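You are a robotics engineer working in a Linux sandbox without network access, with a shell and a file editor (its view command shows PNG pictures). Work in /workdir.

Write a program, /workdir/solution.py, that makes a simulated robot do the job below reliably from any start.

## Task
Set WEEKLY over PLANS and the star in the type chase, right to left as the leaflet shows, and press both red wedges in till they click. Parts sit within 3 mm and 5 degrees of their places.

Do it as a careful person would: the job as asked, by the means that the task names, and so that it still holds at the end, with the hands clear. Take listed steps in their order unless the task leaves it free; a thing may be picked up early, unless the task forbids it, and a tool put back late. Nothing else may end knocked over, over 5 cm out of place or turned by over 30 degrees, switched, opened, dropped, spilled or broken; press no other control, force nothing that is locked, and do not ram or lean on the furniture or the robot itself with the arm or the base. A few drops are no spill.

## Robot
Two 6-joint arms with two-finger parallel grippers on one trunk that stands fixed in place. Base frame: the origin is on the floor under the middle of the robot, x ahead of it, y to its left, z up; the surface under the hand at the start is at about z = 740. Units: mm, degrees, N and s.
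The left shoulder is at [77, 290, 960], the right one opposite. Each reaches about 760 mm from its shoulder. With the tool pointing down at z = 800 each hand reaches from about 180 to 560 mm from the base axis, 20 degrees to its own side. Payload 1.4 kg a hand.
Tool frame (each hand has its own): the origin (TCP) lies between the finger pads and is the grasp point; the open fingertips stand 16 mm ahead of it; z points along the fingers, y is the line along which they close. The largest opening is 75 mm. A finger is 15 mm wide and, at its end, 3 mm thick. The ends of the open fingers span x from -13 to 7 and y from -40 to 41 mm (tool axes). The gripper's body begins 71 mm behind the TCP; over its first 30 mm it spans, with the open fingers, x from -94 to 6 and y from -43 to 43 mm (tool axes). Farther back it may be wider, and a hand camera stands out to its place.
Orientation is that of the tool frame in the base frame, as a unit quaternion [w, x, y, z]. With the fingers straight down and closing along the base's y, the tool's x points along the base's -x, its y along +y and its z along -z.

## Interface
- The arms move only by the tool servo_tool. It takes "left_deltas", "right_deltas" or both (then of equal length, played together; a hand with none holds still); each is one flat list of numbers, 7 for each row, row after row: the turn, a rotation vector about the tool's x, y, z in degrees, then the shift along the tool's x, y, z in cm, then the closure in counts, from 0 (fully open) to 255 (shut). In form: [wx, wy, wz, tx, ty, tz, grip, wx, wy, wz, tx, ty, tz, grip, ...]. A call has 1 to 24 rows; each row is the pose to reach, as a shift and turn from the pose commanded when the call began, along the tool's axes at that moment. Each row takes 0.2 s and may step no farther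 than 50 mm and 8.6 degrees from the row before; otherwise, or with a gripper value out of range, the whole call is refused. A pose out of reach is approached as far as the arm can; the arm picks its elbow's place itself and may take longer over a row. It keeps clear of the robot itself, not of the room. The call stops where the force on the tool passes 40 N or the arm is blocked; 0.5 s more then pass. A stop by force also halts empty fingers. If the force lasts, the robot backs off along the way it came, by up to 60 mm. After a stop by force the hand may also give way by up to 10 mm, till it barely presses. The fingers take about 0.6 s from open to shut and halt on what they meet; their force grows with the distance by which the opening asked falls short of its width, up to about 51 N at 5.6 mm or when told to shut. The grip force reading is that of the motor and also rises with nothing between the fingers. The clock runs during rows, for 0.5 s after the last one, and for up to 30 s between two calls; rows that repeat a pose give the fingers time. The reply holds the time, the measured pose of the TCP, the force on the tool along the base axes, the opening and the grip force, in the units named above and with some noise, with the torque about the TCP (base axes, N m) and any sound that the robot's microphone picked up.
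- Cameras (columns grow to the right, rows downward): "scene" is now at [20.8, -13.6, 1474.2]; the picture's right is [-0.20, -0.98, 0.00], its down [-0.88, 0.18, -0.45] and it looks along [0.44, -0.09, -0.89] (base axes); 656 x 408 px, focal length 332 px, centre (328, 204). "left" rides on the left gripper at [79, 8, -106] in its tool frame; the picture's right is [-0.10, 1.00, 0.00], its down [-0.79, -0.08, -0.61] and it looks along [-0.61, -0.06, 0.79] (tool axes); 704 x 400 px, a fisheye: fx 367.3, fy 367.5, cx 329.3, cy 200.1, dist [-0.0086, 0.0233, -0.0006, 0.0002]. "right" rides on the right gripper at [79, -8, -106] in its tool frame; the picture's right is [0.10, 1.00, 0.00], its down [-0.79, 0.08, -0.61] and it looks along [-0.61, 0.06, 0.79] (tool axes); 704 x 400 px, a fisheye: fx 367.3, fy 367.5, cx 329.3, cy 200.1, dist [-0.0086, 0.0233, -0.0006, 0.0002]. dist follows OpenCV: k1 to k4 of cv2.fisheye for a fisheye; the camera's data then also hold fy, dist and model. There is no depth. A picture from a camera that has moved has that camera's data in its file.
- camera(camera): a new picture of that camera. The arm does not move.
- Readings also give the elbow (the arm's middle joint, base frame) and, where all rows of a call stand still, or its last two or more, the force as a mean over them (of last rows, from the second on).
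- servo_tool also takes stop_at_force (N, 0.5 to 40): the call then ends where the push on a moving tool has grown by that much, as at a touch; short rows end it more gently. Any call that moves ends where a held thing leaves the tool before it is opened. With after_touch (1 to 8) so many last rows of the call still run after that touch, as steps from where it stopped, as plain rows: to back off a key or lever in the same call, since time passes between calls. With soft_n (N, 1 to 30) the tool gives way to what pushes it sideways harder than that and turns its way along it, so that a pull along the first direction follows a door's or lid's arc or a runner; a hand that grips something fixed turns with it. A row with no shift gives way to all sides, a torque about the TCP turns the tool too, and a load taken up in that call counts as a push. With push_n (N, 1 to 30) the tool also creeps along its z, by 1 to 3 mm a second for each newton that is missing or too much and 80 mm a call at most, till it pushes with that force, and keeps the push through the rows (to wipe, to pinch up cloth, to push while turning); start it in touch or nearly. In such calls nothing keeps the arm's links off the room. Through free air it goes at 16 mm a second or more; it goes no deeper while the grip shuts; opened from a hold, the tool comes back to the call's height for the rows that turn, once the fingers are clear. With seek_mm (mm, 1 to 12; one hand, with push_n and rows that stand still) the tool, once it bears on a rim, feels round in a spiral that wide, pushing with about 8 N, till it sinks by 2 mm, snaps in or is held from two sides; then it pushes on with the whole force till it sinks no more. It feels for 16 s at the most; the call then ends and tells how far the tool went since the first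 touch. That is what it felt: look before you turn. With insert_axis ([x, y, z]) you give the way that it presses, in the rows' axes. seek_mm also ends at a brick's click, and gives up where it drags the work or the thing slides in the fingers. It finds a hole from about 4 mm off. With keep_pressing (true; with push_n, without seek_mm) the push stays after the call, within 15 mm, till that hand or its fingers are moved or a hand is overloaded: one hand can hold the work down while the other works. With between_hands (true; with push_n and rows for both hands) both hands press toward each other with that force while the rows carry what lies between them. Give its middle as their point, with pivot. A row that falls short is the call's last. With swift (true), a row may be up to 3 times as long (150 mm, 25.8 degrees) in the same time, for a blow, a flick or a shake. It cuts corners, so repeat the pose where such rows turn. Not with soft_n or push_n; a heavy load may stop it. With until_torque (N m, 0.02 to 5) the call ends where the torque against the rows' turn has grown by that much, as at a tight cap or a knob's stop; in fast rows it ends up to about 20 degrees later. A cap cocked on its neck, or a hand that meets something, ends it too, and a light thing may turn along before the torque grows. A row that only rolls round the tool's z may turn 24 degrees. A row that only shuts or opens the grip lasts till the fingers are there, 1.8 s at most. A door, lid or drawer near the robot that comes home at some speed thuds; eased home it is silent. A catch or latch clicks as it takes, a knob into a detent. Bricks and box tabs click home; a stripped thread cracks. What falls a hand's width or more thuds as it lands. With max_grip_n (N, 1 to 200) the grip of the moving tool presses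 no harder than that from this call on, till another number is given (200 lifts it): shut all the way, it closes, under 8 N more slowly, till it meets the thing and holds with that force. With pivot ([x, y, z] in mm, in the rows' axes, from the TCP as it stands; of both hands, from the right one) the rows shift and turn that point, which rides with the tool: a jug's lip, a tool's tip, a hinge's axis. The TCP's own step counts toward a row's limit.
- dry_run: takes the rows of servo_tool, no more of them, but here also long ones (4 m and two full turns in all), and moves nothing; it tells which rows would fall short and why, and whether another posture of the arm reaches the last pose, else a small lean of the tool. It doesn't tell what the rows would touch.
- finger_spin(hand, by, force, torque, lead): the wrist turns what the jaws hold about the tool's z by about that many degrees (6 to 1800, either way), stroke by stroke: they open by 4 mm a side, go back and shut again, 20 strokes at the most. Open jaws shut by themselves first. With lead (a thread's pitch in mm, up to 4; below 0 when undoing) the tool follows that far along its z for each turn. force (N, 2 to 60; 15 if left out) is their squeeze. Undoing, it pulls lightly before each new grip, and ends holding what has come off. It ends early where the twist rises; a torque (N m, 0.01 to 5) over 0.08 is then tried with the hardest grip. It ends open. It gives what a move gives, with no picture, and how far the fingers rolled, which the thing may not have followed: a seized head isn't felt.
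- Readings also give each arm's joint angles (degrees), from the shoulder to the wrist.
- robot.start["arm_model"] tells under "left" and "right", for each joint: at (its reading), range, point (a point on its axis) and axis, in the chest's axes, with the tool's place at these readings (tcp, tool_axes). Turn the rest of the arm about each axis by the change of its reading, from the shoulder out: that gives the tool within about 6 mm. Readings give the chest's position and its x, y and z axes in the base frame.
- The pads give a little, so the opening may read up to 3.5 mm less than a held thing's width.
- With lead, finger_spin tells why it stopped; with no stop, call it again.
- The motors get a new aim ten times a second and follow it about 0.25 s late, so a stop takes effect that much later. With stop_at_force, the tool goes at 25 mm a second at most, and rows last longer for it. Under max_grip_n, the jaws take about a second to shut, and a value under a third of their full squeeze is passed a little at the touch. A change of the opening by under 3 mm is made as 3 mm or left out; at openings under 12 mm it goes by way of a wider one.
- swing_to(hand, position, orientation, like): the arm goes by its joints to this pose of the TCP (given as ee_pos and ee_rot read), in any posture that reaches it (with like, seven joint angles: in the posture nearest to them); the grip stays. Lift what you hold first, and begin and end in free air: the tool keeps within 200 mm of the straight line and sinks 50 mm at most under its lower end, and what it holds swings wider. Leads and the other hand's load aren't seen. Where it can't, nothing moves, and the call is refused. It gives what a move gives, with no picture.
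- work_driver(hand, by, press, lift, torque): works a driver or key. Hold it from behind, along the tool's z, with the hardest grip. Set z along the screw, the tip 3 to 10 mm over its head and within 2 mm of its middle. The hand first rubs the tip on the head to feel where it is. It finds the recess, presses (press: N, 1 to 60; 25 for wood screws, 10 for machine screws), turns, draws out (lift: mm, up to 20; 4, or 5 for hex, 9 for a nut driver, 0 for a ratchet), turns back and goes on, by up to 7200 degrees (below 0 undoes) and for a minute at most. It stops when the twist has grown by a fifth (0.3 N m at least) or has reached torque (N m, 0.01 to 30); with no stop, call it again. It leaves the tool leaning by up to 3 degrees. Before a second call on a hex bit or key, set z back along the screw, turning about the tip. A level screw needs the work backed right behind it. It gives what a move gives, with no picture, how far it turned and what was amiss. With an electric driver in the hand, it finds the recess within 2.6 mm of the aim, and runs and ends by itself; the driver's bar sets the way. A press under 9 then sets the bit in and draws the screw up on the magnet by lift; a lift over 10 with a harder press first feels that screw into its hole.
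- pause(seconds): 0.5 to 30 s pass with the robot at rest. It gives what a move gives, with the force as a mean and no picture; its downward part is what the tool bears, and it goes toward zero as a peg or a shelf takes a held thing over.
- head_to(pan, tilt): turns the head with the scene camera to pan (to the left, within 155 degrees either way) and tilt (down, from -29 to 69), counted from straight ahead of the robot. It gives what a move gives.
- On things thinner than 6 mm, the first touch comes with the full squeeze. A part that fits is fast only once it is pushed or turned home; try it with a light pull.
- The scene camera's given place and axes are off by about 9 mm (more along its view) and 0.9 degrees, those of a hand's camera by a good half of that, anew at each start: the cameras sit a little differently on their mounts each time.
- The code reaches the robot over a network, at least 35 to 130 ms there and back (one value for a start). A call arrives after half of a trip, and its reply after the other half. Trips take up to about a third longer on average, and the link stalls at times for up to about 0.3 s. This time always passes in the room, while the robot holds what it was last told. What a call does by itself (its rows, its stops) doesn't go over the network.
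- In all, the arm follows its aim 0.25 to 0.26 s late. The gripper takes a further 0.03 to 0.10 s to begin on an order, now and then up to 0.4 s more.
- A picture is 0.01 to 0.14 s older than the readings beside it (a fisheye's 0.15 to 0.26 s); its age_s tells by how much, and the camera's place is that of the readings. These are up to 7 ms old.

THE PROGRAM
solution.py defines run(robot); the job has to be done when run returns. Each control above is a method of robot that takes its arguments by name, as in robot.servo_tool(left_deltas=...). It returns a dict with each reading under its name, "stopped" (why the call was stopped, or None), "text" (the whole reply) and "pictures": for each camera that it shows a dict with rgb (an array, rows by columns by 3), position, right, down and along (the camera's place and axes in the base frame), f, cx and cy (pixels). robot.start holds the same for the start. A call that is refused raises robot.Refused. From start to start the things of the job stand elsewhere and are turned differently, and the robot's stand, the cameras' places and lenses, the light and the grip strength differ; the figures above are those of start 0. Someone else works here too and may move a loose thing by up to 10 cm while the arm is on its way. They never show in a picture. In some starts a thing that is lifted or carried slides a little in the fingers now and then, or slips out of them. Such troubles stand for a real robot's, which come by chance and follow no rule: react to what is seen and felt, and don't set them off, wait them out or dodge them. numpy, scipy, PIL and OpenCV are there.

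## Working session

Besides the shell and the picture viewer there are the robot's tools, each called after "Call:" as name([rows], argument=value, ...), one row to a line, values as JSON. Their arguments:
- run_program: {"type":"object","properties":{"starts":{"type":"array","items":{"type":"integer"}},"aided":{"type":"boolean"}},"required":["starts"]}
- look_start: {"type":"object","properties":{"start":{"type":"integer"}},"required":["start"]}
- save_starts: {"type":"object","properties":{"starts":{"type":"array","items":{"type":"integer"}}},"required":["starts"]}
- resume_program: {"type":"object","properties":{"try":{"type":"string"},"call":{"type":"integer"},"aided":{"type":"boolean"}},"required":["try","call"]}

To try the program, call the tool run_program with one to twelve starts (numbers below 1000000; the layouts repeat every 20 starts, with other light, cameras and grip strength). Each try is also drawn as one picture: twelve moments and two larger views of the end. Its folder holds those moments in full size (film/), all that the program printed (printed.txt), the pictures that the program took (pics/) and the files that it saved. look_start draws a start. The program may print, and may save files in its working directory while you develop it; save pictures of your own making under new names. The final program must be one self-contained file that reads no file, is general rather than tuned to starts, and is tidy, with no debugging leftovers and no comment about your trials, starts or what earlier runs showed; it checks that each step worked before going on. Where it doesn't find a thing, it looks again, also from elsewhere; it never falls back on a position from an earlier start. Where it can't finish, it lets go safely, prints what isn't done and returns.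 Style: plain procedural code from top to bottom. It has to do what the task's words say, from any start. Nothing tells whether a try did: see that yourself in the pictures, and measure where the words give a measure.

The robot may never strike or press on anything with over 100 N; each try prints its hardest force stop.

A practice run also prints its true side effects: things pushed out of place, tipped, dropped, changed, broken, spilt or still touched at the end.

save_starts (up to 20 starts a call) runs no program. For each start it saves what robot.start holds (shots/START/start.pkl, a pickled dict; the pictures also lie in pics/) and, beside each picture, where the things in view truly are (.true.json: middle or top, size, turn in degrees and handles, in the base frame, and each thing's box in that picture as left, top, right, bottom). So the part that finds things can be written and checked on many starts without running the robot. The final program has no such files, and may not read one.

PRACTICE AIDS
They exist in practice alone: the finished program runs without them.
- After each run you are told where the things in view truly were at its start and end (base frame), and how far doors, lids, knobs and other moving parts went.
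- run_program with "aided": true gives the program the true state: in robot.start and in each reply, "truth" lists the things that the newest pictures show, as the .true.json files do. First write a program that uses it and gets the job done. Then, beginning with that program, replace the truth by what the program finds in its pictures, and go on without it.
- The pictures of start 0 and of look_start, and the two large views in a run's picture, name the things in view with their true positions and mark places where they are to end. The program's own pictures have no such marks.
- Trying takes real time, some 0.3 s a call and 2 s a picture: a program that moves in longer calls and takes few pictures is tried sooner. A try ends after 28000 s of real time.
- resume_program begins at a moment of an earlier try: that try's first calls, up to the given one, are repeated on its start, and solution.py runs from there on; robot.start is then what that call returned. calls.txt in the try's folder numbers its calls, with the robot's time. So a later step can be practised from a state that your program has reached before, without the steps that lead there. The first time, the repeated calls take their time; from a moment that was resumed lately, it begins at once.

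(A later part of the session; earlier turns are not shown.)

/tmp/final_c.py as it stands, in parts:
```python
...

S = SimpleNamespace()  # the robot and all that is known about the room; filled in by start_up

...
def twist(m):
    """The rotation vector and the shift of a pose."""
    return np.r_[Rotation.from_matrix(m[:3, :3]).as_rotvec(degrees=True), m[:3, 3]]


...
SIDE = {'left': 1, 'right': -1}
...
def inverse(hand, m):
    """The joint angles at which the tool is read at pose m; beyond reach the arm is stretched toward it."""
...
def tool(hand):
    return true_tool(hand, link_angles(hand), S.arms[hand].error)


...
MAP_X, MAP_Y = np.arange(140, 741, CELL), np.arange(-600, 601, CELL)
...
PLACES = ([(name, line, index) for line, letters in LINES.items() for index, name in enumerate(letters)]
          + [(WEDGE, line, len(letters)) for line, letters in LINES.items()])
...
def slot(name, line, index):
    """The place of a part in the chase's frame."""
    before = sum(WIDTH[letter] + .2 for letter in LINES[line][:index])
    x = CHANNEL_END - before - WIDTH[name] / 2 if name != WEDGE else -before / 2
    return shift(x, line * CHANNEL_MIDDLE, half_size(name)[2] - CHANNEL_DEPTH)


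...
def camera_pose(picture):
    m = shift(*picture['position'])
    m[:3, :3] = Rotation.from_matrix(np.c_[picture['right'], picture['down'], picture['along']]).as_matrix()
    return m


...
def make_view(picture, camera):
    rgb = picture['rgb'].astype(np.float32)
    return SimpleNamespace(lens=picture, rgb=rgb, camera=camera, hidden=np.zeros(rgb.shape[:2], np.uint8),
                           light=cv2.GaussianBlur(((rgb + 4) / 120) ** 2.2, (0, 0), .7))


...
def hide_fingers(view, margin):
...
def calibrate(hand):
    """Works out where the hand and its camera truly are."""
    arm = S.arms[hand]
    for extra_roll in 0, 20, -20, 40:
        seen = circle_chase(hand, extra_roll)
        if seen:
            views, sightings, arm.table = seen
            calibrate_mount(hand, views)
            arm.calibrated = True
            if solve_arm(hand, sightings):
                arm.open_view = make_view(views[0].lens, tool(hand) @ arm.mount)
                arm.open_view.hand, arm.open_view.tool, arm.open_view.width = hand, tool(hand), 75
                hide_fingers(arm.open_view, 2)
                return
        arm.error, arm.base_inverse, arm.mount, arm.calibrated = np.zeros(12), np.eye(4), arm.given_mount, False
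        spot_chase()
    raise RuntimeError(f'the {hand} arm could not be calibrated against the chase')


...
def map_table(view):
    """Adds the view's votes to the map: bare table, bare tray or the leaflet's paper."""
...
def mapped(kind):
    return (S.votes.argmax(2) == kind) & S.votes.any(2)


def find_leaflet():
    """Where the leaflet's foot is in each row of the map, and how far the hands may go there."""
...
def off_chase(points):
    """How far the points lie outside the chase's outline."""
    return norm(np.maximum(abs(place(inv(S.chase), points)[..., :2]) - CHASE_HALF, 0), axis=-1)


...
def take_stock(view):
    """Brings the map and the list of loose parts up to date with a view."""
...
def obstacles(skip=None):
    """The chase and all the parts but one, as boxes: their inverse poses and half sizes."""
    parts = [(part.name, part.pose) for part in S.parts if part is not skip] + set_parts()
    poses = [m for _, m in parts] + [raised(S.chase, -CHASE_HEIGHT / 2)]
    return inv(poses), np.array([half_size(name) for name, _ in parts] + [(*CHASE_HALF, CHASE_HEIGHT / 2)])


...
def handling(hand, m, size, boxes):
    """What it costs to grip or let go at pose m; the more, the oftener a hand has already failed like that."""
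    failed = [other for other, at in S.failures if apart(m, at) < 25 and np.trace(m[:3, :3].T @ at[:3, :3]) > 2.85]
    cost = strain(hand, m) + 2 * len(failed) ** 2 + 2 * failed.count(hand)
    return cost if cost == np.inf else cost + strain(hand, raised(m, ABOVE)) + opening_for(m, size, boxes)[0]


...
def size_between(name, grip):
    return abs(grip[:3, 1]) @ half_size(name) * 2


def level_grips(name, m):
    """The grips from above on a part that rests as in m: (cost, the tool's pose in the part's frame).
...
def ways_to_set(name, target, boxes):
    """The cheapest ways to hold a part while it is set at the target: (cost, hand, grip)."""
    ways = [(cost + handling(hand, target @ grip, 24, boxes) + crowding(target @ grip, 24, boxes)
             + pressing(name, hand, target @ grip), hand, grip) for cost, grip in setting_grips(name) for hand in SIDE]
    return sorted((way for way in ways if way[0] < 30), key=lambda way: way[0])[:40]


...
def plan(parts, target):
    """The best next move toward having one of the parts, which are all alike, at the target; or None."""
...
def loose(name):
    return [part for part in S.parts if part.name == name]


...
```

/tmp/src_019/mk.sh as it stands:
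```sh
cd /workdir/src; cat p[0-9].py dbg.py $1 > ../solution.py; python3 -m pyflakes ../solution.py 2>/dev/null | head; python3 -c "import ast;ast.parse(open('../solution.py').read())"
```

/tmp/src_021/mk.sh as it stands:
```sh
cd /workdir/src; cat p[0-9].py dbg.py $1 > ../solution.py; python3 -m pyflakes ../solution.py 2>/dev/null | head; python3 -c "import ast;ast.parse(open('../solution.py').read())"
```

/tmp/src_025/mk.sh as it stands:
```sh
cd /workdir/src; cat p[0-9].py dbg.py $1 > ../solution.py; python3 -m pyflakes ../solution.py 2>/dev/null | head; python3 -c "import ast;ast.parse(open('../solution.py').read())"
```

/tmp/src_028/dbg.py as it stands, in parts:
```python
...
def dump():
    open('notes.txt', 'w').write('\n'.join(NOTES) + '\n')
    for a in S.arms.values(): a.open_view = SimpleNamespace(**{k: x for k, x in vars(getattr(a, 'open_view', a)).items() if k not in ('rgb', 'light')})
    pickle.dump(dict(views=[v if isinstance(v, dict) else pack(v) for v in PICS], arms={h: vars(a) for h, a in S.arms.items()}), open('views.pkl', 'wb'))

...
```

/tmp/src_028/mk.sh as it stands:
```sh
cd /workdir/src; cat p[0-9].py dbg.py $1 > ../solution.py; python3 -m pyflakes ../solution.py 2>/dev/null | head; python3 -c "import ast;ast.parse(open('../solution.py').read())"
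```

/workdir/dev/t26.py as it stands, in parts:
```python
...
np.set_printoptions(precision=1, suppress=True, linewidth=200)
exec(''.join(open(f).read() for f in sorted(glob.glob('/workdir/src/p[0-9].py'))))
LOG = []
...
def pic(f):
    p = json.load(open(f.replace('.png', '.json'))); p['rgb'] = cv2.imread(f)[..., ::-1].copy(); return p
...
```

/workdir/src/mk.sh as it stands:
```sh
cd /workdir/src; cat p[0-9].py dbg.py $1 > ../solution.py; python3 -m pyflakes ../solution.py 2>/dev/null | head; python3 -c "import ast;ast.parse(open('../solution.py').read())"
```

Call:
run_program(starts=[200,201,202,203,204,205,206,207,208,209])

```text
start 200: the program ran to its end; ended at 944 s after 472 calls; force stops 0; side effects: none; picture: runs/028_start200/film.png
truly, at the start (base frame, mm): type chase middle [412.0, -48.0, 750.0], turned -42.0 degrees; letter w type block middle [539.0, 335.0, 758.0], turned 117.0 degrees; letter e type block middle [409.0, -375.0, 758.0], turned -176.0 degrees; letter e type block middle [440.0, 332.0, 758.0], turned -119.0 degrees; letter k type block middle [366.0, -456.0, 758.0], turned 9.0 degrees; letter l type block middle [385.0, -334.0, 758.0], turned 100.0 degrees; letter y type block middle [333.0, 221.0, 758.0], turned -103.0 degrees; letter p type block middle [500.0, 161.0, 758.0], turned -67.0 degrees; letter l type block middle [486.0, -333.0, 758.0], turned -128.0 degrees; letter a type block middle [289.0, -317.0, 752.0], turned 96.0 degrees; letter n type block middle [388.0, 234.0, 758.0], turned -15.0 degrees; letter s type block middle [338.0, -234.0, 758.0], turned -124.0 degrees; star type block middle [547.0, 133.0, 758.0], turned 164.0 degrees; locking wedge middle [398.0, 344.0, 756.0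], turned 134.0 degrees; locking wedge middle [347.0, 177.0, 756.0], turned 90.0 degrees; letter t type block middle [363.0, 305.0, 758.0], turned -93.0 degrees
truly, at the end (base frame, mm): type chase middle [411.0, -49.0, 750.0], turned -42.0 degrees; letter w type block middle [473.0, -71.0, 762.0], turned -42.0 degrees; letter e type block middle [455.0, -54.0, 762.0], turned -42.0 degrees; letter e type block middle [441.0, -41.0, 762.0], turned -42.0 degrees; letter k type block middle [425.0, -27.0, 762.0], turned -42.0 degrees; letter l type block middle [410.0, -13.0, 762.0], turned -42.0 degrees; letter y type block middle [395.0, 1.0, 762.0], turned -42.0 degrees; letter p type block middle [441.0, -112.0, 762.0], turned -42.0 degrees; letter l type block middle [427.0, -99.0, 762.0], turned -42.0 degrees; letter a type block middle [412.0, -85.0, 762.0], turned -42.0 degrees; letter n type block middle [394.0, -69.0, 762.0], turned -42.0 degrees; letter s type block middle [379.0, -55.0, 762.0], turned -42.0 degrees; star type block middle [362.0, -40.0, 762.0], turned -42.0 degrees; locking wedge middle [345.0, -24.0, 761.0], turned 138.0 degrees; locking wedge middle [380.0, 14.0, 761.0], turned 138.0 degrees; letter r type block middle [367.0, -417.0, 758.0], turned -86.0 degrees
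Both lines are set and locked.

start 201: the program ran to its end; ended at 827 s after 407 calls; force stops 0; side effects: none; picture: runs/028_start201/film.png
truly, at the start (base frame, mm): type chase middle [388.0, -29.0, 750.0], turned -55.0 degrees; letter w type block middle [331.0, 335.0, 758.0], turned -27.0 degrees; letter e type block middle [445.0, -384.0, 758.0], turned 150.0 degrees; letter e type block middle [434.0, 385.0, 758.0], turned 119.0 degrees; letter k type block middle [310.0, -370.0, 758.0], turned -78.0 degrees; letter l type block middle [237.0, -214.0, 758.0], turned 97.0 degrees; letter y type block middle [333.0, 174.0, 758.0], turned 97.0 degrees; letter p type block middle [399.0, 340.0, 758.0], turned 21.0 degrees; letter l type block middle [309.0, -317.0, 758.0], turned 8.0 degrees; letter a type block middle [354.0, -344.0, 758.0], turned 121.0 degrees; letter n type block middle [357.0, 244.0, 758.0], turned -25.0 degrees; letter s type block middle [393.0, -275.0, 758.0], turned 40.0 degrees; star type block middle [353.0, 383.0, 758.0], turned -36.0 degrees; locking wedge middle [266.0, 233.0, 756.0], turned 163.0 degrees; locking wedge middle [221.0, 206.0, 756.0], turned 141.0 degrees; first type tray middle [345.0, 280.0, 745.0], turned -93.0 degrees
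truly, at the end (base frame, mm): type chase middle [388.0, -30.0, 750.0], turned -55.0 degrees; letter w type block middle [444.0, -65.0, 762.0], turned -55.0 degrees; letter e type block middle [430.0, -44.0, 762.0], turned -55.0 degrees; letter e type block middle [419.0, -29.0, 762.0], turned -55.0 degrees; letter k type block middle [407.0, -11.0, 762.0], turned -55.0 degrees; letter l type block middle [393.0, -82.0, 762.0], turned -55.0 degrees; letter y type block middle [383.0, 22.0, 762.0], turned -55.0 degrees; letter p type block middle [404.0, -98.0, 762.0], turned -55.0 degrees; letter l type block middle [395.0, 6.0, 762.0], turned -55.0 degrees; letter a type block middle [381.0, -65.0, 762.0], turned -55.0 degrees; letter n type block middle [367.0, -45.0, 762.0], turned -55.0 degrees; letter s type block middle [355.0, -28.0, 762.0], turned -55.0 degrees; star type block middle [343.0, -9.0, 762.0], turned -55.0 degrees; locking wedge middle [329.0, 9.0, 761.0], turned 125.0 degrees; locking wedge middle [372.0, 39.0, 761.0], turned -56.0 degrees; letter r type block middle [267.0, -367.0, 758.0], turned -86.0 degrees
Both lines are set and locked.

start 202: the program ran to its end; ended at 911 s after 469 calls; force stops 0; side effects: none; picture: runs/028_start202/film.png
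truly, at the start (base frame, mm): type chase middle [349.0, -45.0, 750.0], turned -110.0 degrees; letter w type block middle [372.0, 280.0, 758.0], turned -113.0 degrees; letter e type block middle [378.0, -411.0, 758.0], turned -77.0 degrees; letter e type block middle [313.0, 124.0, 758.0], turned -15.0 degrees; letter k type block middle [333.0, -325.0, 758.0], turned -23.0 degrees; letter l type block middle [449.0, -402.0, 758.0], turned 37.0 degrees; letter y type block middle [461.0, 210.0, 758.0], turned 7.0 degrees; letter p type block middle [454.0, 251.0, 758.0], turned 159.0 degrees; letter l type block middle [319.0, -416.0, 758.0], turned 113.0 degrees; letter a type block middle [439.0, -300.0, 758.0], turned -73.0 degrees; letter n type block middle [317.0, 291.0, 758.0], turned 77.0 degrees; letter s type block middle [234.0, -450.0, 758.0], turned 110.0 degrees; star type block middle [432.0, 332.0, 758.0], turned -54.0 degrees; locking wedge middle [279.0, 162.0, 756.0], turned -6.0 degrees; locking wedge middle [234.0, 133.0, 756.0], turned 31.0 degrees; first type tray middle [338.0, 220.0, 745.0], turned -86.0 degrees
truly, at the end (base frame, mm): type chase middle [348.0, -45.0, 750.0], turned -110.0 degrees; letter w type block middle [352.0, -110.0, 762.0], turned -110.0 degrees; letter e type block middle [367.0, -69.0, 762.0], turned -110.0 degrees; letter e type block middle [360.0, -88.0, 762.0], turned -110.0 degrees; letter k type block middle [374.0, -49.0, 762.0], turned -110.0 degrees; letter l type block middle [308.0, -79.0, 762.0], turned -110.0 degrees; letter y type block middle [388.0, -11.0, 762.0], turned -110.0 degrees; letter p type block middle [302.0, -97.0, 762.0], turned -110.0 degrees; letter l type block middle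 [381.0, -30.0, 762.0], turned -110.0 degrees; letter a type block middle [315.0, -59.0, 762.0], turned -110.0 degrees; letter n type block middle [323.0, -37.0, 762.0], turned -110.0 degrees; letter s type block middle [330.0, -17.0, 762.0], turned -110.0 degrees; star type block middle [338.0, 4.0, 762.0], turned -110.0 degrees; locking wedge middle [395.0, 8.0, 761.0], turned -110.0 degrees; locking wedge middle [346.0, 26.0, 761.0], turned 70.0 degrees; letter r type block middle [272.0, -428.0, 758.0], turned -80.0 degrees
Both lines are set and locked.

start 203: the program ran to its end; ended at 876 s after 438 calls; force stops 0; side effects: none; picture: runs/028_start203/film.png
truly, at the start (base frame, mm): type chase middle [278.0, 25.0, 750.0], turned 55.0 degrees; letter w type block middle [317.0, 431.0, 758.0], turned 62.0 degrees; letter e type block middle [382.0, -230.0, 758.0], turned 84.0 degrees; letter e type block middle [289.0, 227.0, 758.0], turned 116.0 degrees; letter k type block middle [289.0, -297.0, 758.0], turned 142.0 degrees; letter l type block middle [400.0, -179.0, 758.0], turned -19.0 degrees; letter y type block middle [453.0, 376.0, 758.0], turned -129.0 degrees; letter p type block middle [465.0, 309.0, 758.0], turned 71.0 degrees; letter l type block middle [224.0, -193.0, 758.0], turned 45.0 degrees; letter a type block middle [335.0, -278.0, 758.0], turned -139.0 degrees; letter n type block middle [417.0, 324.0, 758.0], turned -67.0 degrees; letter s type block middle [276.0, -173.0, 758.0], turned -177.0 degrees; star type block middle [337.0, 309.0, 758.0], turned 6.0 degrees; locking wedge middle [291.0, 345.0, 756.0], turned -131.0 degrees; locking wedge middle [270.0, 264.0, 756.0], turned -86.0 degrees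; first type tray middle [344.0, 340.0, 745.0], turned -86.0 degrees
truly, at the end (base frame, mm): type chase middle [313.0, 25.0, 750.0], turned 55.0 degrees; letter w type block middle [326.0, 89.0, 762.0], turned 55.0 degrees; letter e type block middle [301.0, 53.0, 762.0], turned 55.0 degrees; letter e type block middle [312.0, 69.0, 762.0], turned 55.0 degrees; letter k type block middle [289.0, 36.0, 762.0], turned 55.0 degrees; letter l type block middle [277.0, 19.0, 762.0], turned 55.0 degrees; letter y type block middle [265.0, 3.0, 762.0], turned 55.0 degrees; letter p type block middle [371.0, 63.0, 762.0], turned 55.0 degrees; letter l type block middle [360.0, 47.0, 762.0], turned 55.0 degrees; letter a type block middle [348.0, 30.0, 762.0], turned 55.0 degrees; letter n type block middle [334.0, 11.0, 762.0], turned 55.0 degrees; letter s type block middle [322.0, -7.0, 762.0], turned 55.0 degrees; star type block middle [310.0, -25.0, 762.0], turned 55.0 degrees; locking wedge middle [297.0, -44.0, 761.0], turned -124.0 degrees; locking wedge middle [254.0, -14.0, 761.0], turned 55.0 degrees; letter t type block middle [261.0, 407.0, 758.0], turned -91.0 degrees
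Both lines are set and locked.

start 204: the program ran to its end; ended at 848 s after 441 calls; force stops 0; side effects: none; picture: runs/028_start204/film.png
truly, at the start (base frame, mm): type chase middle [304.0, 50.0, 750.0], turned -28.0 degrees; letter w type block middle [468.0, 392.0, 758.0], turned -149.0 degrees; letter e type block middle [435.0, -375.0, 758.0], turned 82.0 degrees; letter e type block middle [253.0, 316.0, 758.0], turned -131.0 degrees; letter k type block middle [252.0, -278.0, 758.0], turned -6.0 degrees; letter l type block middle [395.0, -180.0, 758.0], turned 81.0 degrees; letter y type block middle [370.0, 234.0, 758.0], turned -124.0 degrees; letter p type block middle [458.0, 336.0, 758.0], turned -28.0 degrees; letter l type block middle [356.0, -349.0, 758.0], turned 162.0 degrees; letter a type block middle [453.0, -333.0, 758.0], turned 95.0 degrees; letter n type block middle [399.0, 276.0, 758.0], turned -165.0 degrees; letter s type block middle [318.0, -301.0, 758.0], turned 128.0 degrees; star type block middle [345.0, 351.0, 758.0], turned 176.0 degrees; locking wedge middle [300.0, 261.0, 756.0], turned -123.0 degrees; locking wedge middle [251.0, 220.0, 756.0], turned -177.0 degrees; letter r type block middle [256.0, -330.0, 758.0], turned -87.0 degrees
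truly, at the end (base frame, mm): type chase middle [304.0, 50.0, 750.0], turned -28.0 degrees; letter w type block middle [370.0, 44.0, 762.0], turned -28.0 degrees; letter e type block middle [348.0, 56.0, 762.0], turned -28.0 degrees; letter e type block middle [331.0, 65.0, 762.0], turned -28.0 degrees; letter k type block middle [313.0, 75.0, 762.0], turned -28.0 degrees; letter l type block middle [294.0, 85.0, 762.0], turned -28.0 degrees; letter y type block middle [277.0, 94.0, 762.0], turned -28.0 degrees; letter p type block middle [349.0, -3.0, 762.0], turned -28.0 degrees; letter l type block middle [332.0, 6.0, 762.0], turned -28.0 degrees; letter a type block middle [314.0, 16.0, 762.0], turned -28.0 degrees; letter n type block middle [293.0, 27.0, 762.0], turned 152.0 degrees; letter s type block middle [274.0, 36.0, 762.0], turned -28.0 degrees; star type block middle [255.0, 47.0, 762.0], turned -28.0 degrees; locking wedge middle [234.0, 58.0, 761.0], turned 152.0 degrees; locking wedge middle [258.0, 103.0, 761.0], turned 153.0 degrees; letter t type block middle [275.0, 388.0, 758.0], turned -101.0 degrees
Both lines are set and locked.

start 205: the program ran to its end; ended at 816 s after 438 calls; force stops 0; side effects: none; picture: runs/028_start205/film.png
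truly, at the start (base frame, mm): type chase middle [403.0, -39.0, 750.0], turned 173.0 degrees; letter w type block middle [300.0, 256.0, 758.0], turned 31.0 degrees; letter e type block middle [497.0, -321.0, 758.0], turned -126.0 degrees; letter e type block middle [474.0, 315.0, 758.0], turned -115.0 degrees; letter k type block middle [352.0, -452.0, 758.0], turned -1.0 degrees; letter l type block middle [424.0, -472.0, 758.0], turned 141.0 degrees; letter y type block middle [402.0, 171.0, 758.0], turned -115.0 degrees; letter p type block middle [378.0, 242.0, 758.0], turned -116.0 degrees; letter l type block middle [299.0, -257.0, 758.0], turned -71.0 degrees; letter a type block middle [451.0, -411.0, 758.0], turned 5.0 degrees; letter n type block middle [470.0, 147.0, 758.0], turned 16.0 degrees; letter s type block middle [260.0, -422.0, 758.0], turned 148.0 degrees; star type block middle [460.0, 101.0, 758.0], turned -144.0 degrees; locking wedge middle [320.0, 185.0, 756.0], turned 75.0 degrees; locking wedge middle [306.0, 123.0, 756.0], turned 129.0 degrees; letter r type block middle [303.0, -439.0, 758.0], turned -84.0 degrees
truly, at the end (base frame, mm): type chase middle [402.0, -38.0, 750.0], turned 173.0 degrees; letter w type block middle [339.0, -57.0, 762.0], turned 173.0 degrees; letter e type block middle [383.0, -62.0, 762.0], turned 173.0 degrees; letter e type block middle [363.0, -60.0, 762.0], turned 173.0 degrees; letter k type block middle [404.0, -65.0, 762.0], turned 173.0 degrees; letter l type block middle [360.0, -7.0, 762.0], turned 173.0 degrees; letter y type block middle [444.0, -70.0, 762.0], turned 173.0 degrees; letter p type block middle [341.0, -5.0, 762.0], turned 173.0 degrees; letter l type block middle [424.0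, -67.0, 762.0], turned 173.0 degrees; letter a type block middle [381.0, -9.0, 762.0], turned 173.0 degrees; letter n type block middle [405.0, -12.0, 762.0], turned -7.0 degrees; letter s type block middle [425.0, -15.0, 762.0], turned 173.0 degrees; star type block middle [448.0, -17.0, 762.0], turned 173.0 degrees; locking wedge middle [471.0, -20.0, 761.0], turned 173.0 degrees; locking wedge middle [465.0, -72.0, 761.0], turned -7.0 degrees; letter r type block middle [303.0, -439.0, 758.0], turned -84.0 degrees
Both lines are set and locked.

start 206: the program ran to its end; ended at 913 s after 492 calls; force stops 0; side effects: none; picture: runs/028_start206/film.png
truly, at the start (base frame, mm): type chase middle [460.0, 31.0, 750.0], turned -171.0 degrees; letter w type block middle [345.0, 285.0, 758.0], turned 24.0 degrees; letter e type block middle [411.0, -320.0, 758.0], turned 8.0 degrees; letter e type block middle [472.0, 356.0, 758.0], turned -111.0 degrees; letter k type block middle [473.0, -379.0, 758.0], turned -125.0 degrees; letter l type block middle [404.0, -204.0, 758.0], turned 4.0 degrees; letter y type block middle [550.0, 208.0, 758.0], turned -40.0 degrees; letter p type block middle [524.0, 259.0, 758.0], turned 174.0 degrees; letter l type block middle [539.0, -217.0, 758.0], turned 24.0 degrees; letter a type block middle [408.0, -270.0, 758.0], turned 16.0 degrees; letter n type block middle [419.0, 342.0, 758.0], turned -170.0 degrees; letter s type block middle [499.0, -216.0, 758.0], turned -169.0 degrees; star type block middle [510.0, 217.0, 758.0], turned -98.0 degrees; locking wedge middle [396.0, 288.0, 756.0], turned -122.0 degrees; locking wedge middle [419.0, 193.0, 756.0], turned -58.0 degrees; letter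 r type block middle [369.0, -369.0, 758.0], turned -82.0 degrees
truly, at the end (base frame, mm): type chase middle [460.0, 32.0, 750.0], turned -170.0 degrees; letter w type block middle [405.0, -4.0, 762.0], turned -170.0 degrees; letter e type block middle [448.0, 4.0, 762.0], turned -170.0 degrees; letter e type block middle [429.0, 1.0, 762.0], turned -170.0 degrees; letter k type block middle [469.0, 7.0, 762.0], turned -170.0 degrees; letter l type block middle [489.0, 11.0, 762.0], turned -170.0 degrees; letter y type block middle [509.0, 14.0, 762.0], turned -170.0 degrees; letter p type block middle [392.0, 47.0, 762.0], turned -170.0 degrees; letter l type block middle [411.0, 50.0, 762.0], turned -170.0 degrees; letter a type block middle [432.0, 54.0, 762.0], turned -170.0 degrees; letter n type block middle [455.0, 58.0, 762.0], turned -170.0 degrees; letter s type block middle [476.0, 61.0, 762.0], turned -170.0 degrees; star type block middle [498.0, 65.0, 762.0], turned -170.0 degrees; locking wedge middle [529.0, 17.0, 761.0], turned -170.0 degrees; locking wedge middle [521.0, 69.0, 761.0], turned 9.0 degrees; letter r type block middle [369.0, -369.0, 758.0], turned -82.0 degrees
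Both lines are set and locked.

start 207: the program ran to its end; ended at 1217 s after 624 calls; force stops 0; side effects: none; picture: runs/028_start207/film.png
truly, at the start (base frame, mm): type chase middle [375.0, -50.0, 750.0], turned 170.0 degrees; letter w type block middle [440.0, 277.0, 758.0], turned 87.0 degrees; letter e type block middle [497.0, -468.0, 758.0], turned -29.0 degrees; letter e type block middle [413.0, 321.0, 758.0], turned 40.0 degrees; letter k type block middle [348.0, -369.0, 758.0], turned 5.0 degrees; letter l type block middle [500.0, -280.0, 758.0], turned -68.0 degrees; letter y type block middle [426.0, 163.0, 758.0], turned -13.0 degrees; letter p type block middle [424.0, 55.0, 752.0], turned 88.0 degrees; letter l type block middle [557.0, -380.0, 758.0], turned -50.0 degrees; letter a type block middle [467.0, -387.0, 758.0], turned -2.0 degrees; letter n type block middle [555.0, 281.0, 758.0], turned 96.0 degrees; letter s type block middle [562.0, -196.0, 749.0], turned 85.0 degrees; star type block middle [503.0, 258.0, 758.0], turned -33.0 degrees; locking wedge middle [392.0, 218.0, 756.0], turned -76.0 degrees; locking wedge middle [386.0, 128.0, 756.0], turned 40.0 degrees; letter r type block middle [363.0, -437.0, 758.0], turned -84.0 degrees
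truly, at the end (base frame, mm): type chase middle [375.0, -50.0, 750.0], turned 170.0 degrees; letter w type block middle [311.0, -65.0, 762.0], turned 170.0 degrees; letter e type block middle [335.0, -70.0, 762.0], turned 170.0 degrees; letter e type block middle [354.0, -73.0, 762.0], turned 170.0 degrees; letter k type block middle [375.0, -77.0, 762.0], turned 170.0 degrees; letter l type block middle [395.0, -80.0, 762.0], turned 170.0 degrees; letter y type block middle [414.0, -84.0, 762.0], turned 170.0 degrees; letter p type block middle [316.0, -13.0, 762.0], turned 170.0 degrees; letter l type block middle [335.0, -16.0, 762.0], turned 170.0 degrees; letter a type block middle [355.0, -20.0, 762.0], turned 170.0 degrees; letter n type block middle [378.0, -24.0, 762.0], turned -10.0 degrees; letter s type block middle [399.0, -28.0, 762.0], turned 170.0 degrees; star type block middle [421.0, -32.0, 762.0], turned 170.0 degrees; locking wedge middle [435.0, -87.0, 761.0], turned -11.0 degrees; locking wedge middle [444.0, -36.0, 761.0], turned -10.0 degrees; letter r type block middle [363.0, -437.0, 758.0], turned -84.0 degrees
Both lines are set and locked.

start 208: the program ran to its end; ended at 958 s after 520 calls; force stops 0; side effects: none; picture: runs/028_start208/film.png
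truly, at the start (base frame, mm): type chase middle [472.0, -39.0, 750.0], turned 147.0 degrees; letter w type block middle [430.0, 204.0, 758.0], turned -156.0 degrees; letter e type block middle [490.0, -420.0, 758.0], turned -95.0 degrees; letter e type block middle [491.0, 164.0, 758.0], turned -67.0 degrees; letter k type block middle [547.0, -314.0, 758.0], turned 165.0 degrees; letter l type block middle [435.0, -190.0, 758.0], turned -98.0 degrees; letter y type block middle [345.0, 161.0, 758.0], turned -91.0 degrees; letter p type block middle [500.0, 315.0, 758.0], turned 36.0 degrees; letter l type block middle [389.0, -212.0, 758.0], turned -65.0 degrees; letter a type block middle [460.0, -362.0, 758.0], turned -128.0 degrees; letter n type block middle [505.0, 240.0, 758.0], turned -114.0 degrees; letter s type block middle [589.0, -304.0, 758.0], turned -13.0 degrees; star type block middle [578.0, 147.0, 758.0], turned -142.0 degrees; locking wedge middle [424.0, 292.0, 756.0], turned -2.0 degrees; locking wedge middle [417.0, 127.0, 756.0], turned -117.0 degrees; letter m type block middle [491.0, -242.0, 758.0], turned -99.0 degrees
truly, at the end (base frame, mm): type chase middle [471.0, -40.0, 750.0], turned 146.0 degrees; letter w type block middle [406.0, -28.0, 762.0], turned 146.0 degrees; letter e type block middle [426.0, -41.0, 762.0], turned 146.0 degrees; letter e type block middle [442.0, -52.0, 762.0], turned 146.0 degrees; letter k type block middle [460.0, -64.0, 762.0], turned 146.0 degrees; letter l type block middle [477.0, -75.0, 762.0], turned 146.0 degrees; letter y type block middle [493.0, -86.0, 762.0], turned 146.0 degrees; letter p type block middle [431.0, 18.0, 762.0], turned 146.0 degrees; letter l type block middle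 [447.0, 7.0, 762.0], turned 146.0 degrees; letter a type block middle [465.0, -4.0, 762.0], turned 146.0 degrees; letter n type block middle [484.0, -18.0, 762.0], turned 146.0 degrees; letter s type block middle [502.0, -29.0, 762.0], turned 146.0 degrees; star type block middle [520.0, -41.0, 762.0], turned 146.0 degrees; locking wedge middle [540.0, -55.0, 761.0], turned -34.0 degrees; locking wedge middle [511.0, -98.0, 761.0], turned 146.0 degrees; letter r type block middle [393.0, -373.0, 758.0], turned -94.0 degrees
Both lines are set and locked.

start 209: the program ran to its end; ended at 743 s after 385 calls; force stops 0; side effects: none; picture: runs/028_start209/film.png
truly, at the start (base frame, mm): type chase middle [393.0, -19.0, 750.0], turned -34.0 degrees; letter w type block middle [448.0, 207.0, 758.0], turned -155.0 degrees; letter e type block middle [527.0, -359.0, 758.0], turned 46.0 degrees; letter e type block middle [470.0, 273.0, 758.0], turned -165.0 degrees; letter k type block middle [354.0, -311.0, 758.0], turned 152.0 degrees; letter l type block middle [395.0, -269.0, 758.0], turned 77.0 degrees; letter y type block middle [517.0, 382.0, 758.0], turned 113.0 degrees; letter p type block middle [338.0, 301.0, 758.0], turned 59.0 degrees; letter l type block middle [308.0, -341.0, 758.0], turned 0.0 degrees; letter a type block middle [389.0, -420.0, 758.0], turned -171.0 degrees; letter n type block middle [495.0, 321.0, 758.0], turned -139.0 degrees; letter s type block middle [451.0, -394.0, 758.0], turned -3.0 degrees; star type block middle [554.0, 251.0, 758.0], turned -145.0 degrees; locking wedge middle [295.0, 205.0, 750.0], turned 14.0 degrees; locking wedge middle [403.0, 198.0, 756.0], turned -39.0 degrees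; letter r type block middle [348.0, -399.0, 758.0], turned -92.0 degrees
truly, at the end (base frame, mm): type chase middle [393.0, -20.0, 750.0], turned -35.0 degrees; letter w type block middle [457.0, -33.0, 762.0], turned -35.0 degrees; letter e type block middle [437.0, -19.0, 762.0], turned -35.0 degrees; letter e type block middle [421.0, -7.0, 762.0], turned -35.0 degrees; letter k type block middle [404.0, 4.0, 762.0], turned -35.0 degrees; letter l type block middle [387.0, 16.0, 762.0], turned -35.0 degrees; letter y type block middle [370.0, 28.0, 762.0], turned -35.0 degrees; letter p type block middle [431.0, -78.0, 762.0], turned -35.0 degrees; letter l type block middle [415.0, -67.0, 762.0], turned -35.0 degrees; letter a type block middle [398.0, -55.0, 762.0], turned -35.0 degrees; letter n type block middle [378.0, -42.0, 762.0], turned 145.0 degrees; letter s type block middle [361.0, -30.0, 762.0], turned -34.0 degrees; star type block middle [554.0, 251.0, 758.0], turned -145.0 degrees; locking wedge middle [295.0, 205.0, 750.0], turned 14.0 degrees; locking wedge middle [403.0, 198.0, 756.0], turned -39.0 degrees; letter r type block middle [348.0, -399.0, 758.0], turned -92.0 degrees
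Stopped: the * of PLANS* could not be set.
Not done: the * of PLANS* is not seen in its place.
Not done: the wedge of WEEKLY is not seen in its place.
Not done: the wedge of PLANS* is not seen in its place.
Not done: 0 of the 2 wedges are locked.
```

```bash
cd /workdir/runs/028_start209; tail -75 calls.txt | awk '{printf "%s:%s:%s ", $1,$2,substr($4,1,3)}'; echo; ls pics/*.png | sed 's/pics.//; s/.png//' | tail -32 | tr '\n' ' '; python3 - <<'E'
import cv2,glob,numpy as np
fs=sorted(glob.glob('/workdir/runs/028_start209/pics/*.png'),key=lambda f:int(f.split('/')[-1].split('_')[0]))
ims=[]
for f in fs[-6:]:
    im=cv2.imread(f); im=(255*(im/255.)**.7).astype(np.uint8)[:300,90:610].copy(); cv2.putText(im,f.split('/')[-1],(4,16),0,.55,(0,255,255),2); ims.append(im)
cv2.imwrite('/workdir/v/a.png',np.vstack([np.hstack(ims[:3]),np.hstack(ims[3:])]))
E
```

```text
311:617.7:ser 312:619.1:ser 313:621.3:ser 314:621.4:cam 315:622.8:ser 316:626.5:ser 317:629.7:ser 318:632.7:ser 319:632.8:cam 320:634.5:ser 321:636.3:ser 322:637.5:ser 323:638.9:ser 324:640.3:ser 325:644.7:ser 326:644.8:cam 327:646.6:ser 328:648.2:ser 329:650.1:ser 330:653.5:ser 331:655.7:ser 332:656.9:ser 333:658.3:ser 334:660.7:ser 335:660.8:cam 336:662.8:ser 337:666.9:ser 338:670.1:ser 339:673.3:ser 340:673.4:cam 341:676.3:ser 342:676.4:cam 343:679.3:ser 344:679.4:cam 345:682.3:ser 346:682.4:cam 347:685.4:ser 348:685.5:cam 349:688.4:ser 350:688.5:cam 351:691.3:ser 352:691.4:cam 353:694.2:ser 354:694.3:cam 355:697.3:ser 356:697.4:cam 357:700.2:ser 358:700.3:cam 359:703.3:ser 360:703.4:cam 361:706.2:ser 362:706.3:cam 363:709.3:ser 364:709.4:cam 365:712.3:ser 366:712.4:cam 367:715.3:ser 368:715.4:cam 369:718.2:ser 370:718.2:cam 371:721.0:ser 372:721.0:cam 373:723.8:ser 374:723.9:cam 375:726.7:ser 376:726.8:cam 377:729.8:ser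 378:729.9:cam 379:732.8:ser 380:732.9:cam 381:735.7:ser 382:735.8:cam 383:738.6:ser 384:738.6:cam 385:742.8:ser 
318_right 327_right 336_right 343_left 349_left 358_left 364_right 371_right 381_right 386_left 388_left 390_left 392_left 394_left 396_left 399_left 401_left 403_left 405_left 407_left 409_left 411_left 413_left 415_left 417_left 419_left 421_left 423_left 426_left 428_left 430_left 432_left 
```

View /workdir/v/a.png

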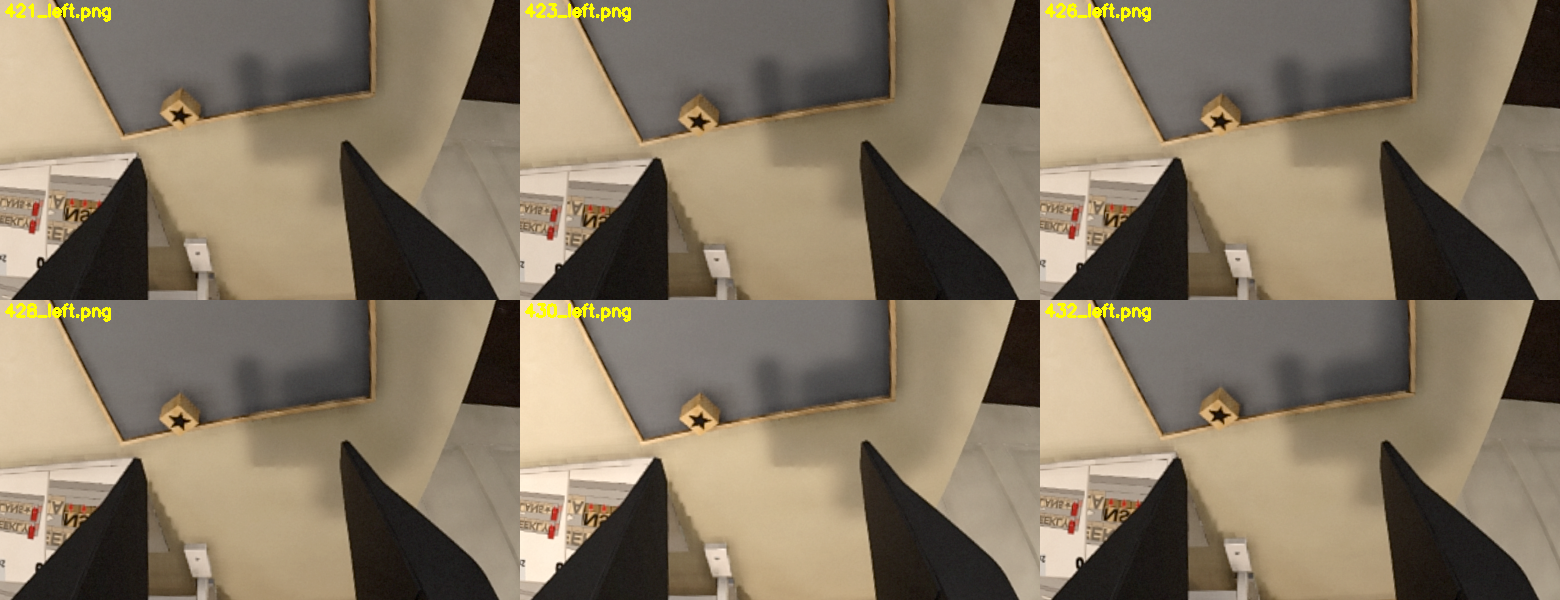

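```bash
cd /workdir; sh src/mk.sh; wc -l solution.py
```

```text
2032 solution.py
```

Call:
run_program(starts=[209], aided=true)

```text
start 209: the program ran to its end; ended at 930 s after 477 calls; force stops 0; side effects: none; picture: runs/029_start209/film.png
truly, at the start (base frame, mm): type chase middle [393.0, -19.0, 750.0], turned -34.0 degrees; letter w type block middle [448.0, 207.0, 758.0], turned -155.0 degrees; letter e type block middle [527.0, -359.0, 758.0], turned 46.0 degrees; letter e type block middle [470.0, 273.0, 758.0], turned -165.0 degrees; letter k type block middle [354.0, -311.0, 758.0], turned 152.0 degrees; letter l type block middle [395.0, -269.0, 758.0], turned 77.0 degrees; letter y type block middle [517.0, 382.0, 758.0], turned 113.0 degrees; letter p type block middle [338.0, 301.0, 758.0], turned 59.0 degrees; letter l type block middle [308.0, -341.0, 758.0], turned 0.0 degrees; letter a type block middle [389.0, -420.0, 758.0], turned -171.0 degrees; letter n type block middle [495.0, 321.0, 758.0], turned -139.0 degrees; letter s type block middle [451.0, -394.0, 758.0], turned -3.0 degrees; star type block middle [554.0, 251.0, 758.0], turned -145.0 degrees; locking wedge middle [295.0, 205.0, 750.0], turned 14.0 degrees; locking wedge middle [403.0, 198.0, 756.0], turned -39.0 degrees; letter r type block middle [348.0, -399.0, 758.0], turned -92.0 degrees
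truly, at the end (base frame, mm): type chase middle [392.0, -20.0, 750.0], turned -35.0 degrees; letter w type block middle [457.0, -33.0, 762.0], turned -35.0 degrees; letter e type block middle [437.0, -19.0, 762.0], turned -35.0 degrees; letter e type block middle [421.0, -8.0, 762.0], turned -35.0 degrees; letter k type block middle [404.0, 4.0, 762.0], turned -35.0 degrees; letter l type block middle [387.0, 16.0, 762.0], turned -35.0 degrees; letter y type block middle [370.0, 27.0, 762.0], turned -35.0 degrees; letter p type block middle [431.0, -78.0, 762.0], turned -35.0 degrees; letter l type block middle [415.0, -67.0, 762.0], turned -35.0 degrees; letter a type block middle [398.0, -55.0, 762.0], turned -35.0 degrees; letter n type block middle [379.0, -42.0, 762.0], turned -35.0 degrees; letter s type block middle [361.0, -30.0, 762.0], turned -35.0 degrees; star type block middle [343.0, -17.0, 762.0], turned -35.0 degrees; locking wedge middle [353.0, 39.0, 761.0], turned -35.0 degrees; locking wedge middle [324.0, -4.0, 761.0], turned -35.0 degrees; letter r type block middle [348.0, -399.0, 758.0], turned -92.0 degrees
Both lines are set and locked.
```

```bash
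cd /workdir; cp /tmp/final_c.py solution.py; grep -E "===== \*|no move" runs/029_start209/notes.txt | cut -c1-160; cd dev; cat > t30.py <<'E'
import sys
args = sys.argv[1:]; sys.argv = ['', args[0]]
_t = open('t26.py').read(); exec(_t)
exec(''.join(open(f).read() for f in sorted(glob.glob('/workdir/src/p[0-9].py'))).replace('S = SimpleNamespace()', 'pass'))
fs = sorted(glob.glob(args[0] + '/pics/*.png'), key=lambda f: int(f.split('/')[-1].split('_')[0]))
fs = [f for f in fs[3:] if 'scene' not in f][16:]
S.votes = np.zeros((len(MAP_Y), len(MAP_X), 3), int); S.trail = None; S.mishap = False; S.failures = []; find_leaflet()
def load(f, w=75):
    hand = f.split('_')[-1][:-4]; p = pic(f); arm = S.arms[hand]
    arm.q = arm.aim = inverse(hand, camera_pose(p) @ inv(arm.given_mount))
    view = make_view(p, tool(hand) @ arm.mount); view.hand, view.tool, view.width = hand, tool(hand), w; hide_fingers(view, 2)
    return view
J = (MAP_Y > 150) & (MAP_Y < 400) & (MAP_Y % 20 == 0)
for f in fs:
    v = load(f)
    if off_chase(v.tool[:3, 3]) < 10 and v.tool[2, 3] < 825: continue
    if v.tool[2, 3] < 830: v = load(f, 48)
    map_table(v)
S.set = {(l, i): (n, slot(n, l, i)) for n, l, i in PLACES[:11]}
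take_stock(load(fs[-1]))
print(MAP_Y[J]); print(S.paper[J]); print(S.back[J]); print([(p.name, p.sure, twist(p.pose)) for p in S.parts])
im = np.zeros((*S.votes.shape[:2], 3), np.uint8); im[mapped(0)] = 90, 160, 190; im[mapped(1)] = 90; im[mapped(2)] = 255
for j in range(len(MAP_Y)): im[j, min(len(MAP_X) - 1, int((S.back[j] - 140) / 4))] = 0, 0, 255
cv2.imwrite('/workdir/v/a.png', cv2.resize(im.transpose(1, 0, 2)[::-1, ::-1], None, fx=3, fy=3, interpolation=0))
pickle.dump({k: v for k, v in vars(S).items() if k != 'arms'} | {'arms': {h: SimpleNamespace(**{k: x for k, x in vars(a).items() if k != 'open_view'}) for h, a in S.arms.items()}}, open('/tmp/s209.pkl', 'wb'))
for p in loose('*'):
    boxes = obstacles(p); ways = ways_to_set('*', S.chase @ slot('*', -1, 5), boxes); print('ways', len(ways), [round(w[0], 1) for w in ways[:4]])
    print(sorted(round(float(c + handling(h, p.pose @ g, size_between('*', g), boxes)), 1) for c, g in level_grips('*', p.pose) for h in SIDE)[:6])
    mv = plan([p], S.chase @ slot('*', -1, 5)); print(mv and mv.cost)
E
export OMP_NUM_THREADS=1; python3 t30.py ../runs/028_start209 | cut -c1-300
```

```text
 760.6 #383 p71 ===== *  left 9.50 [   0.5   -0.  -145.5  553.4  251.4  756.3] lean 12.33 [  0.    0.   90.  520.  208.  757.5]
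 792.8 #401 p73 ===== *  left 1.36 [  0.   -0.1  90.  521.5 210.  758. ] lean 0.10 None
028_start209
   l | worst 1.4 [(8, array([-3.2,  0.1, -3.8]), array([-8.7, -4.1,  3.7]))]
   r | worst 1.8 [(8, array([-1.2,  0.8,  3.1]), array([ 0.7, -0.7,  1.4]))]
[160 180 200 220 240 260 280 300 320 340 360 380]
[ 616.  448.  448.  448.  468. 1000. 1000. 1000. 1000. 1000. 1000. 1000.]
[616. 448. 448. 448. 468. 740. 740. 740. 740. 740. 740. 740.]
[('*', True, array([   0.4,   -0.2, -145.4,  555.7,  251.9,  756.1]))]
ways 40 [np.float64(0.8), np.float64(0.8), np.float64(0.8), np.float64(1.2)]
[277.4, 279.4, 306.2, 308.4, 310.0, 344.8]
None
```

View /workdir/v/a.png

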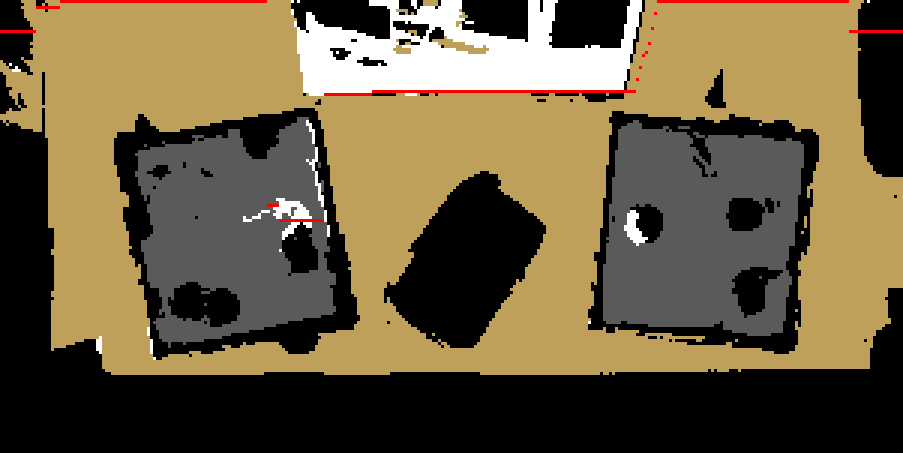

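```bash
cd /workdir; wc -l src/p*.py solution.py; grep -n "def find_leaflet" -A60 src/p3.py; grep -n "mapped(" src/*.py
```

```text
   309 src/p1.py
   338 src/p2.py
   220 src/p3.py
   358 src/p4.py
   200 src/p5.py
   538 src/p6.py
  1929 solution.py
  3892 total
src/p4.py:29:def mapped(kind):
src/p4.py:35:    paper = mapped(2) & (MAP_X > S.chase[0, 3] + 50) & (abs(MAP_Y - S.chase[1, 3]) < 330)[:, None]
src/p4.py:37:    bare = cv2.morphologyEx(np.uint8(mapped(0)), cv2.MORPH_OPEN, np.ones((3, 3))) > 0
src/p4.py:59:    return [TRAY, TABLE] if weight[mapped(1)].sum() > weight[mapped(0)].sum() else [TABLE, TRAY]
src/p4.py:66:        bare = cv2.morphologyEx(np.uint8(mapped(kind)), cv2.MORPH_CLOSE, np.ones((2, 2)))
src/p5.py:196:    rows, columns = np.nonzero(mapped(1) | mapped(2))
```

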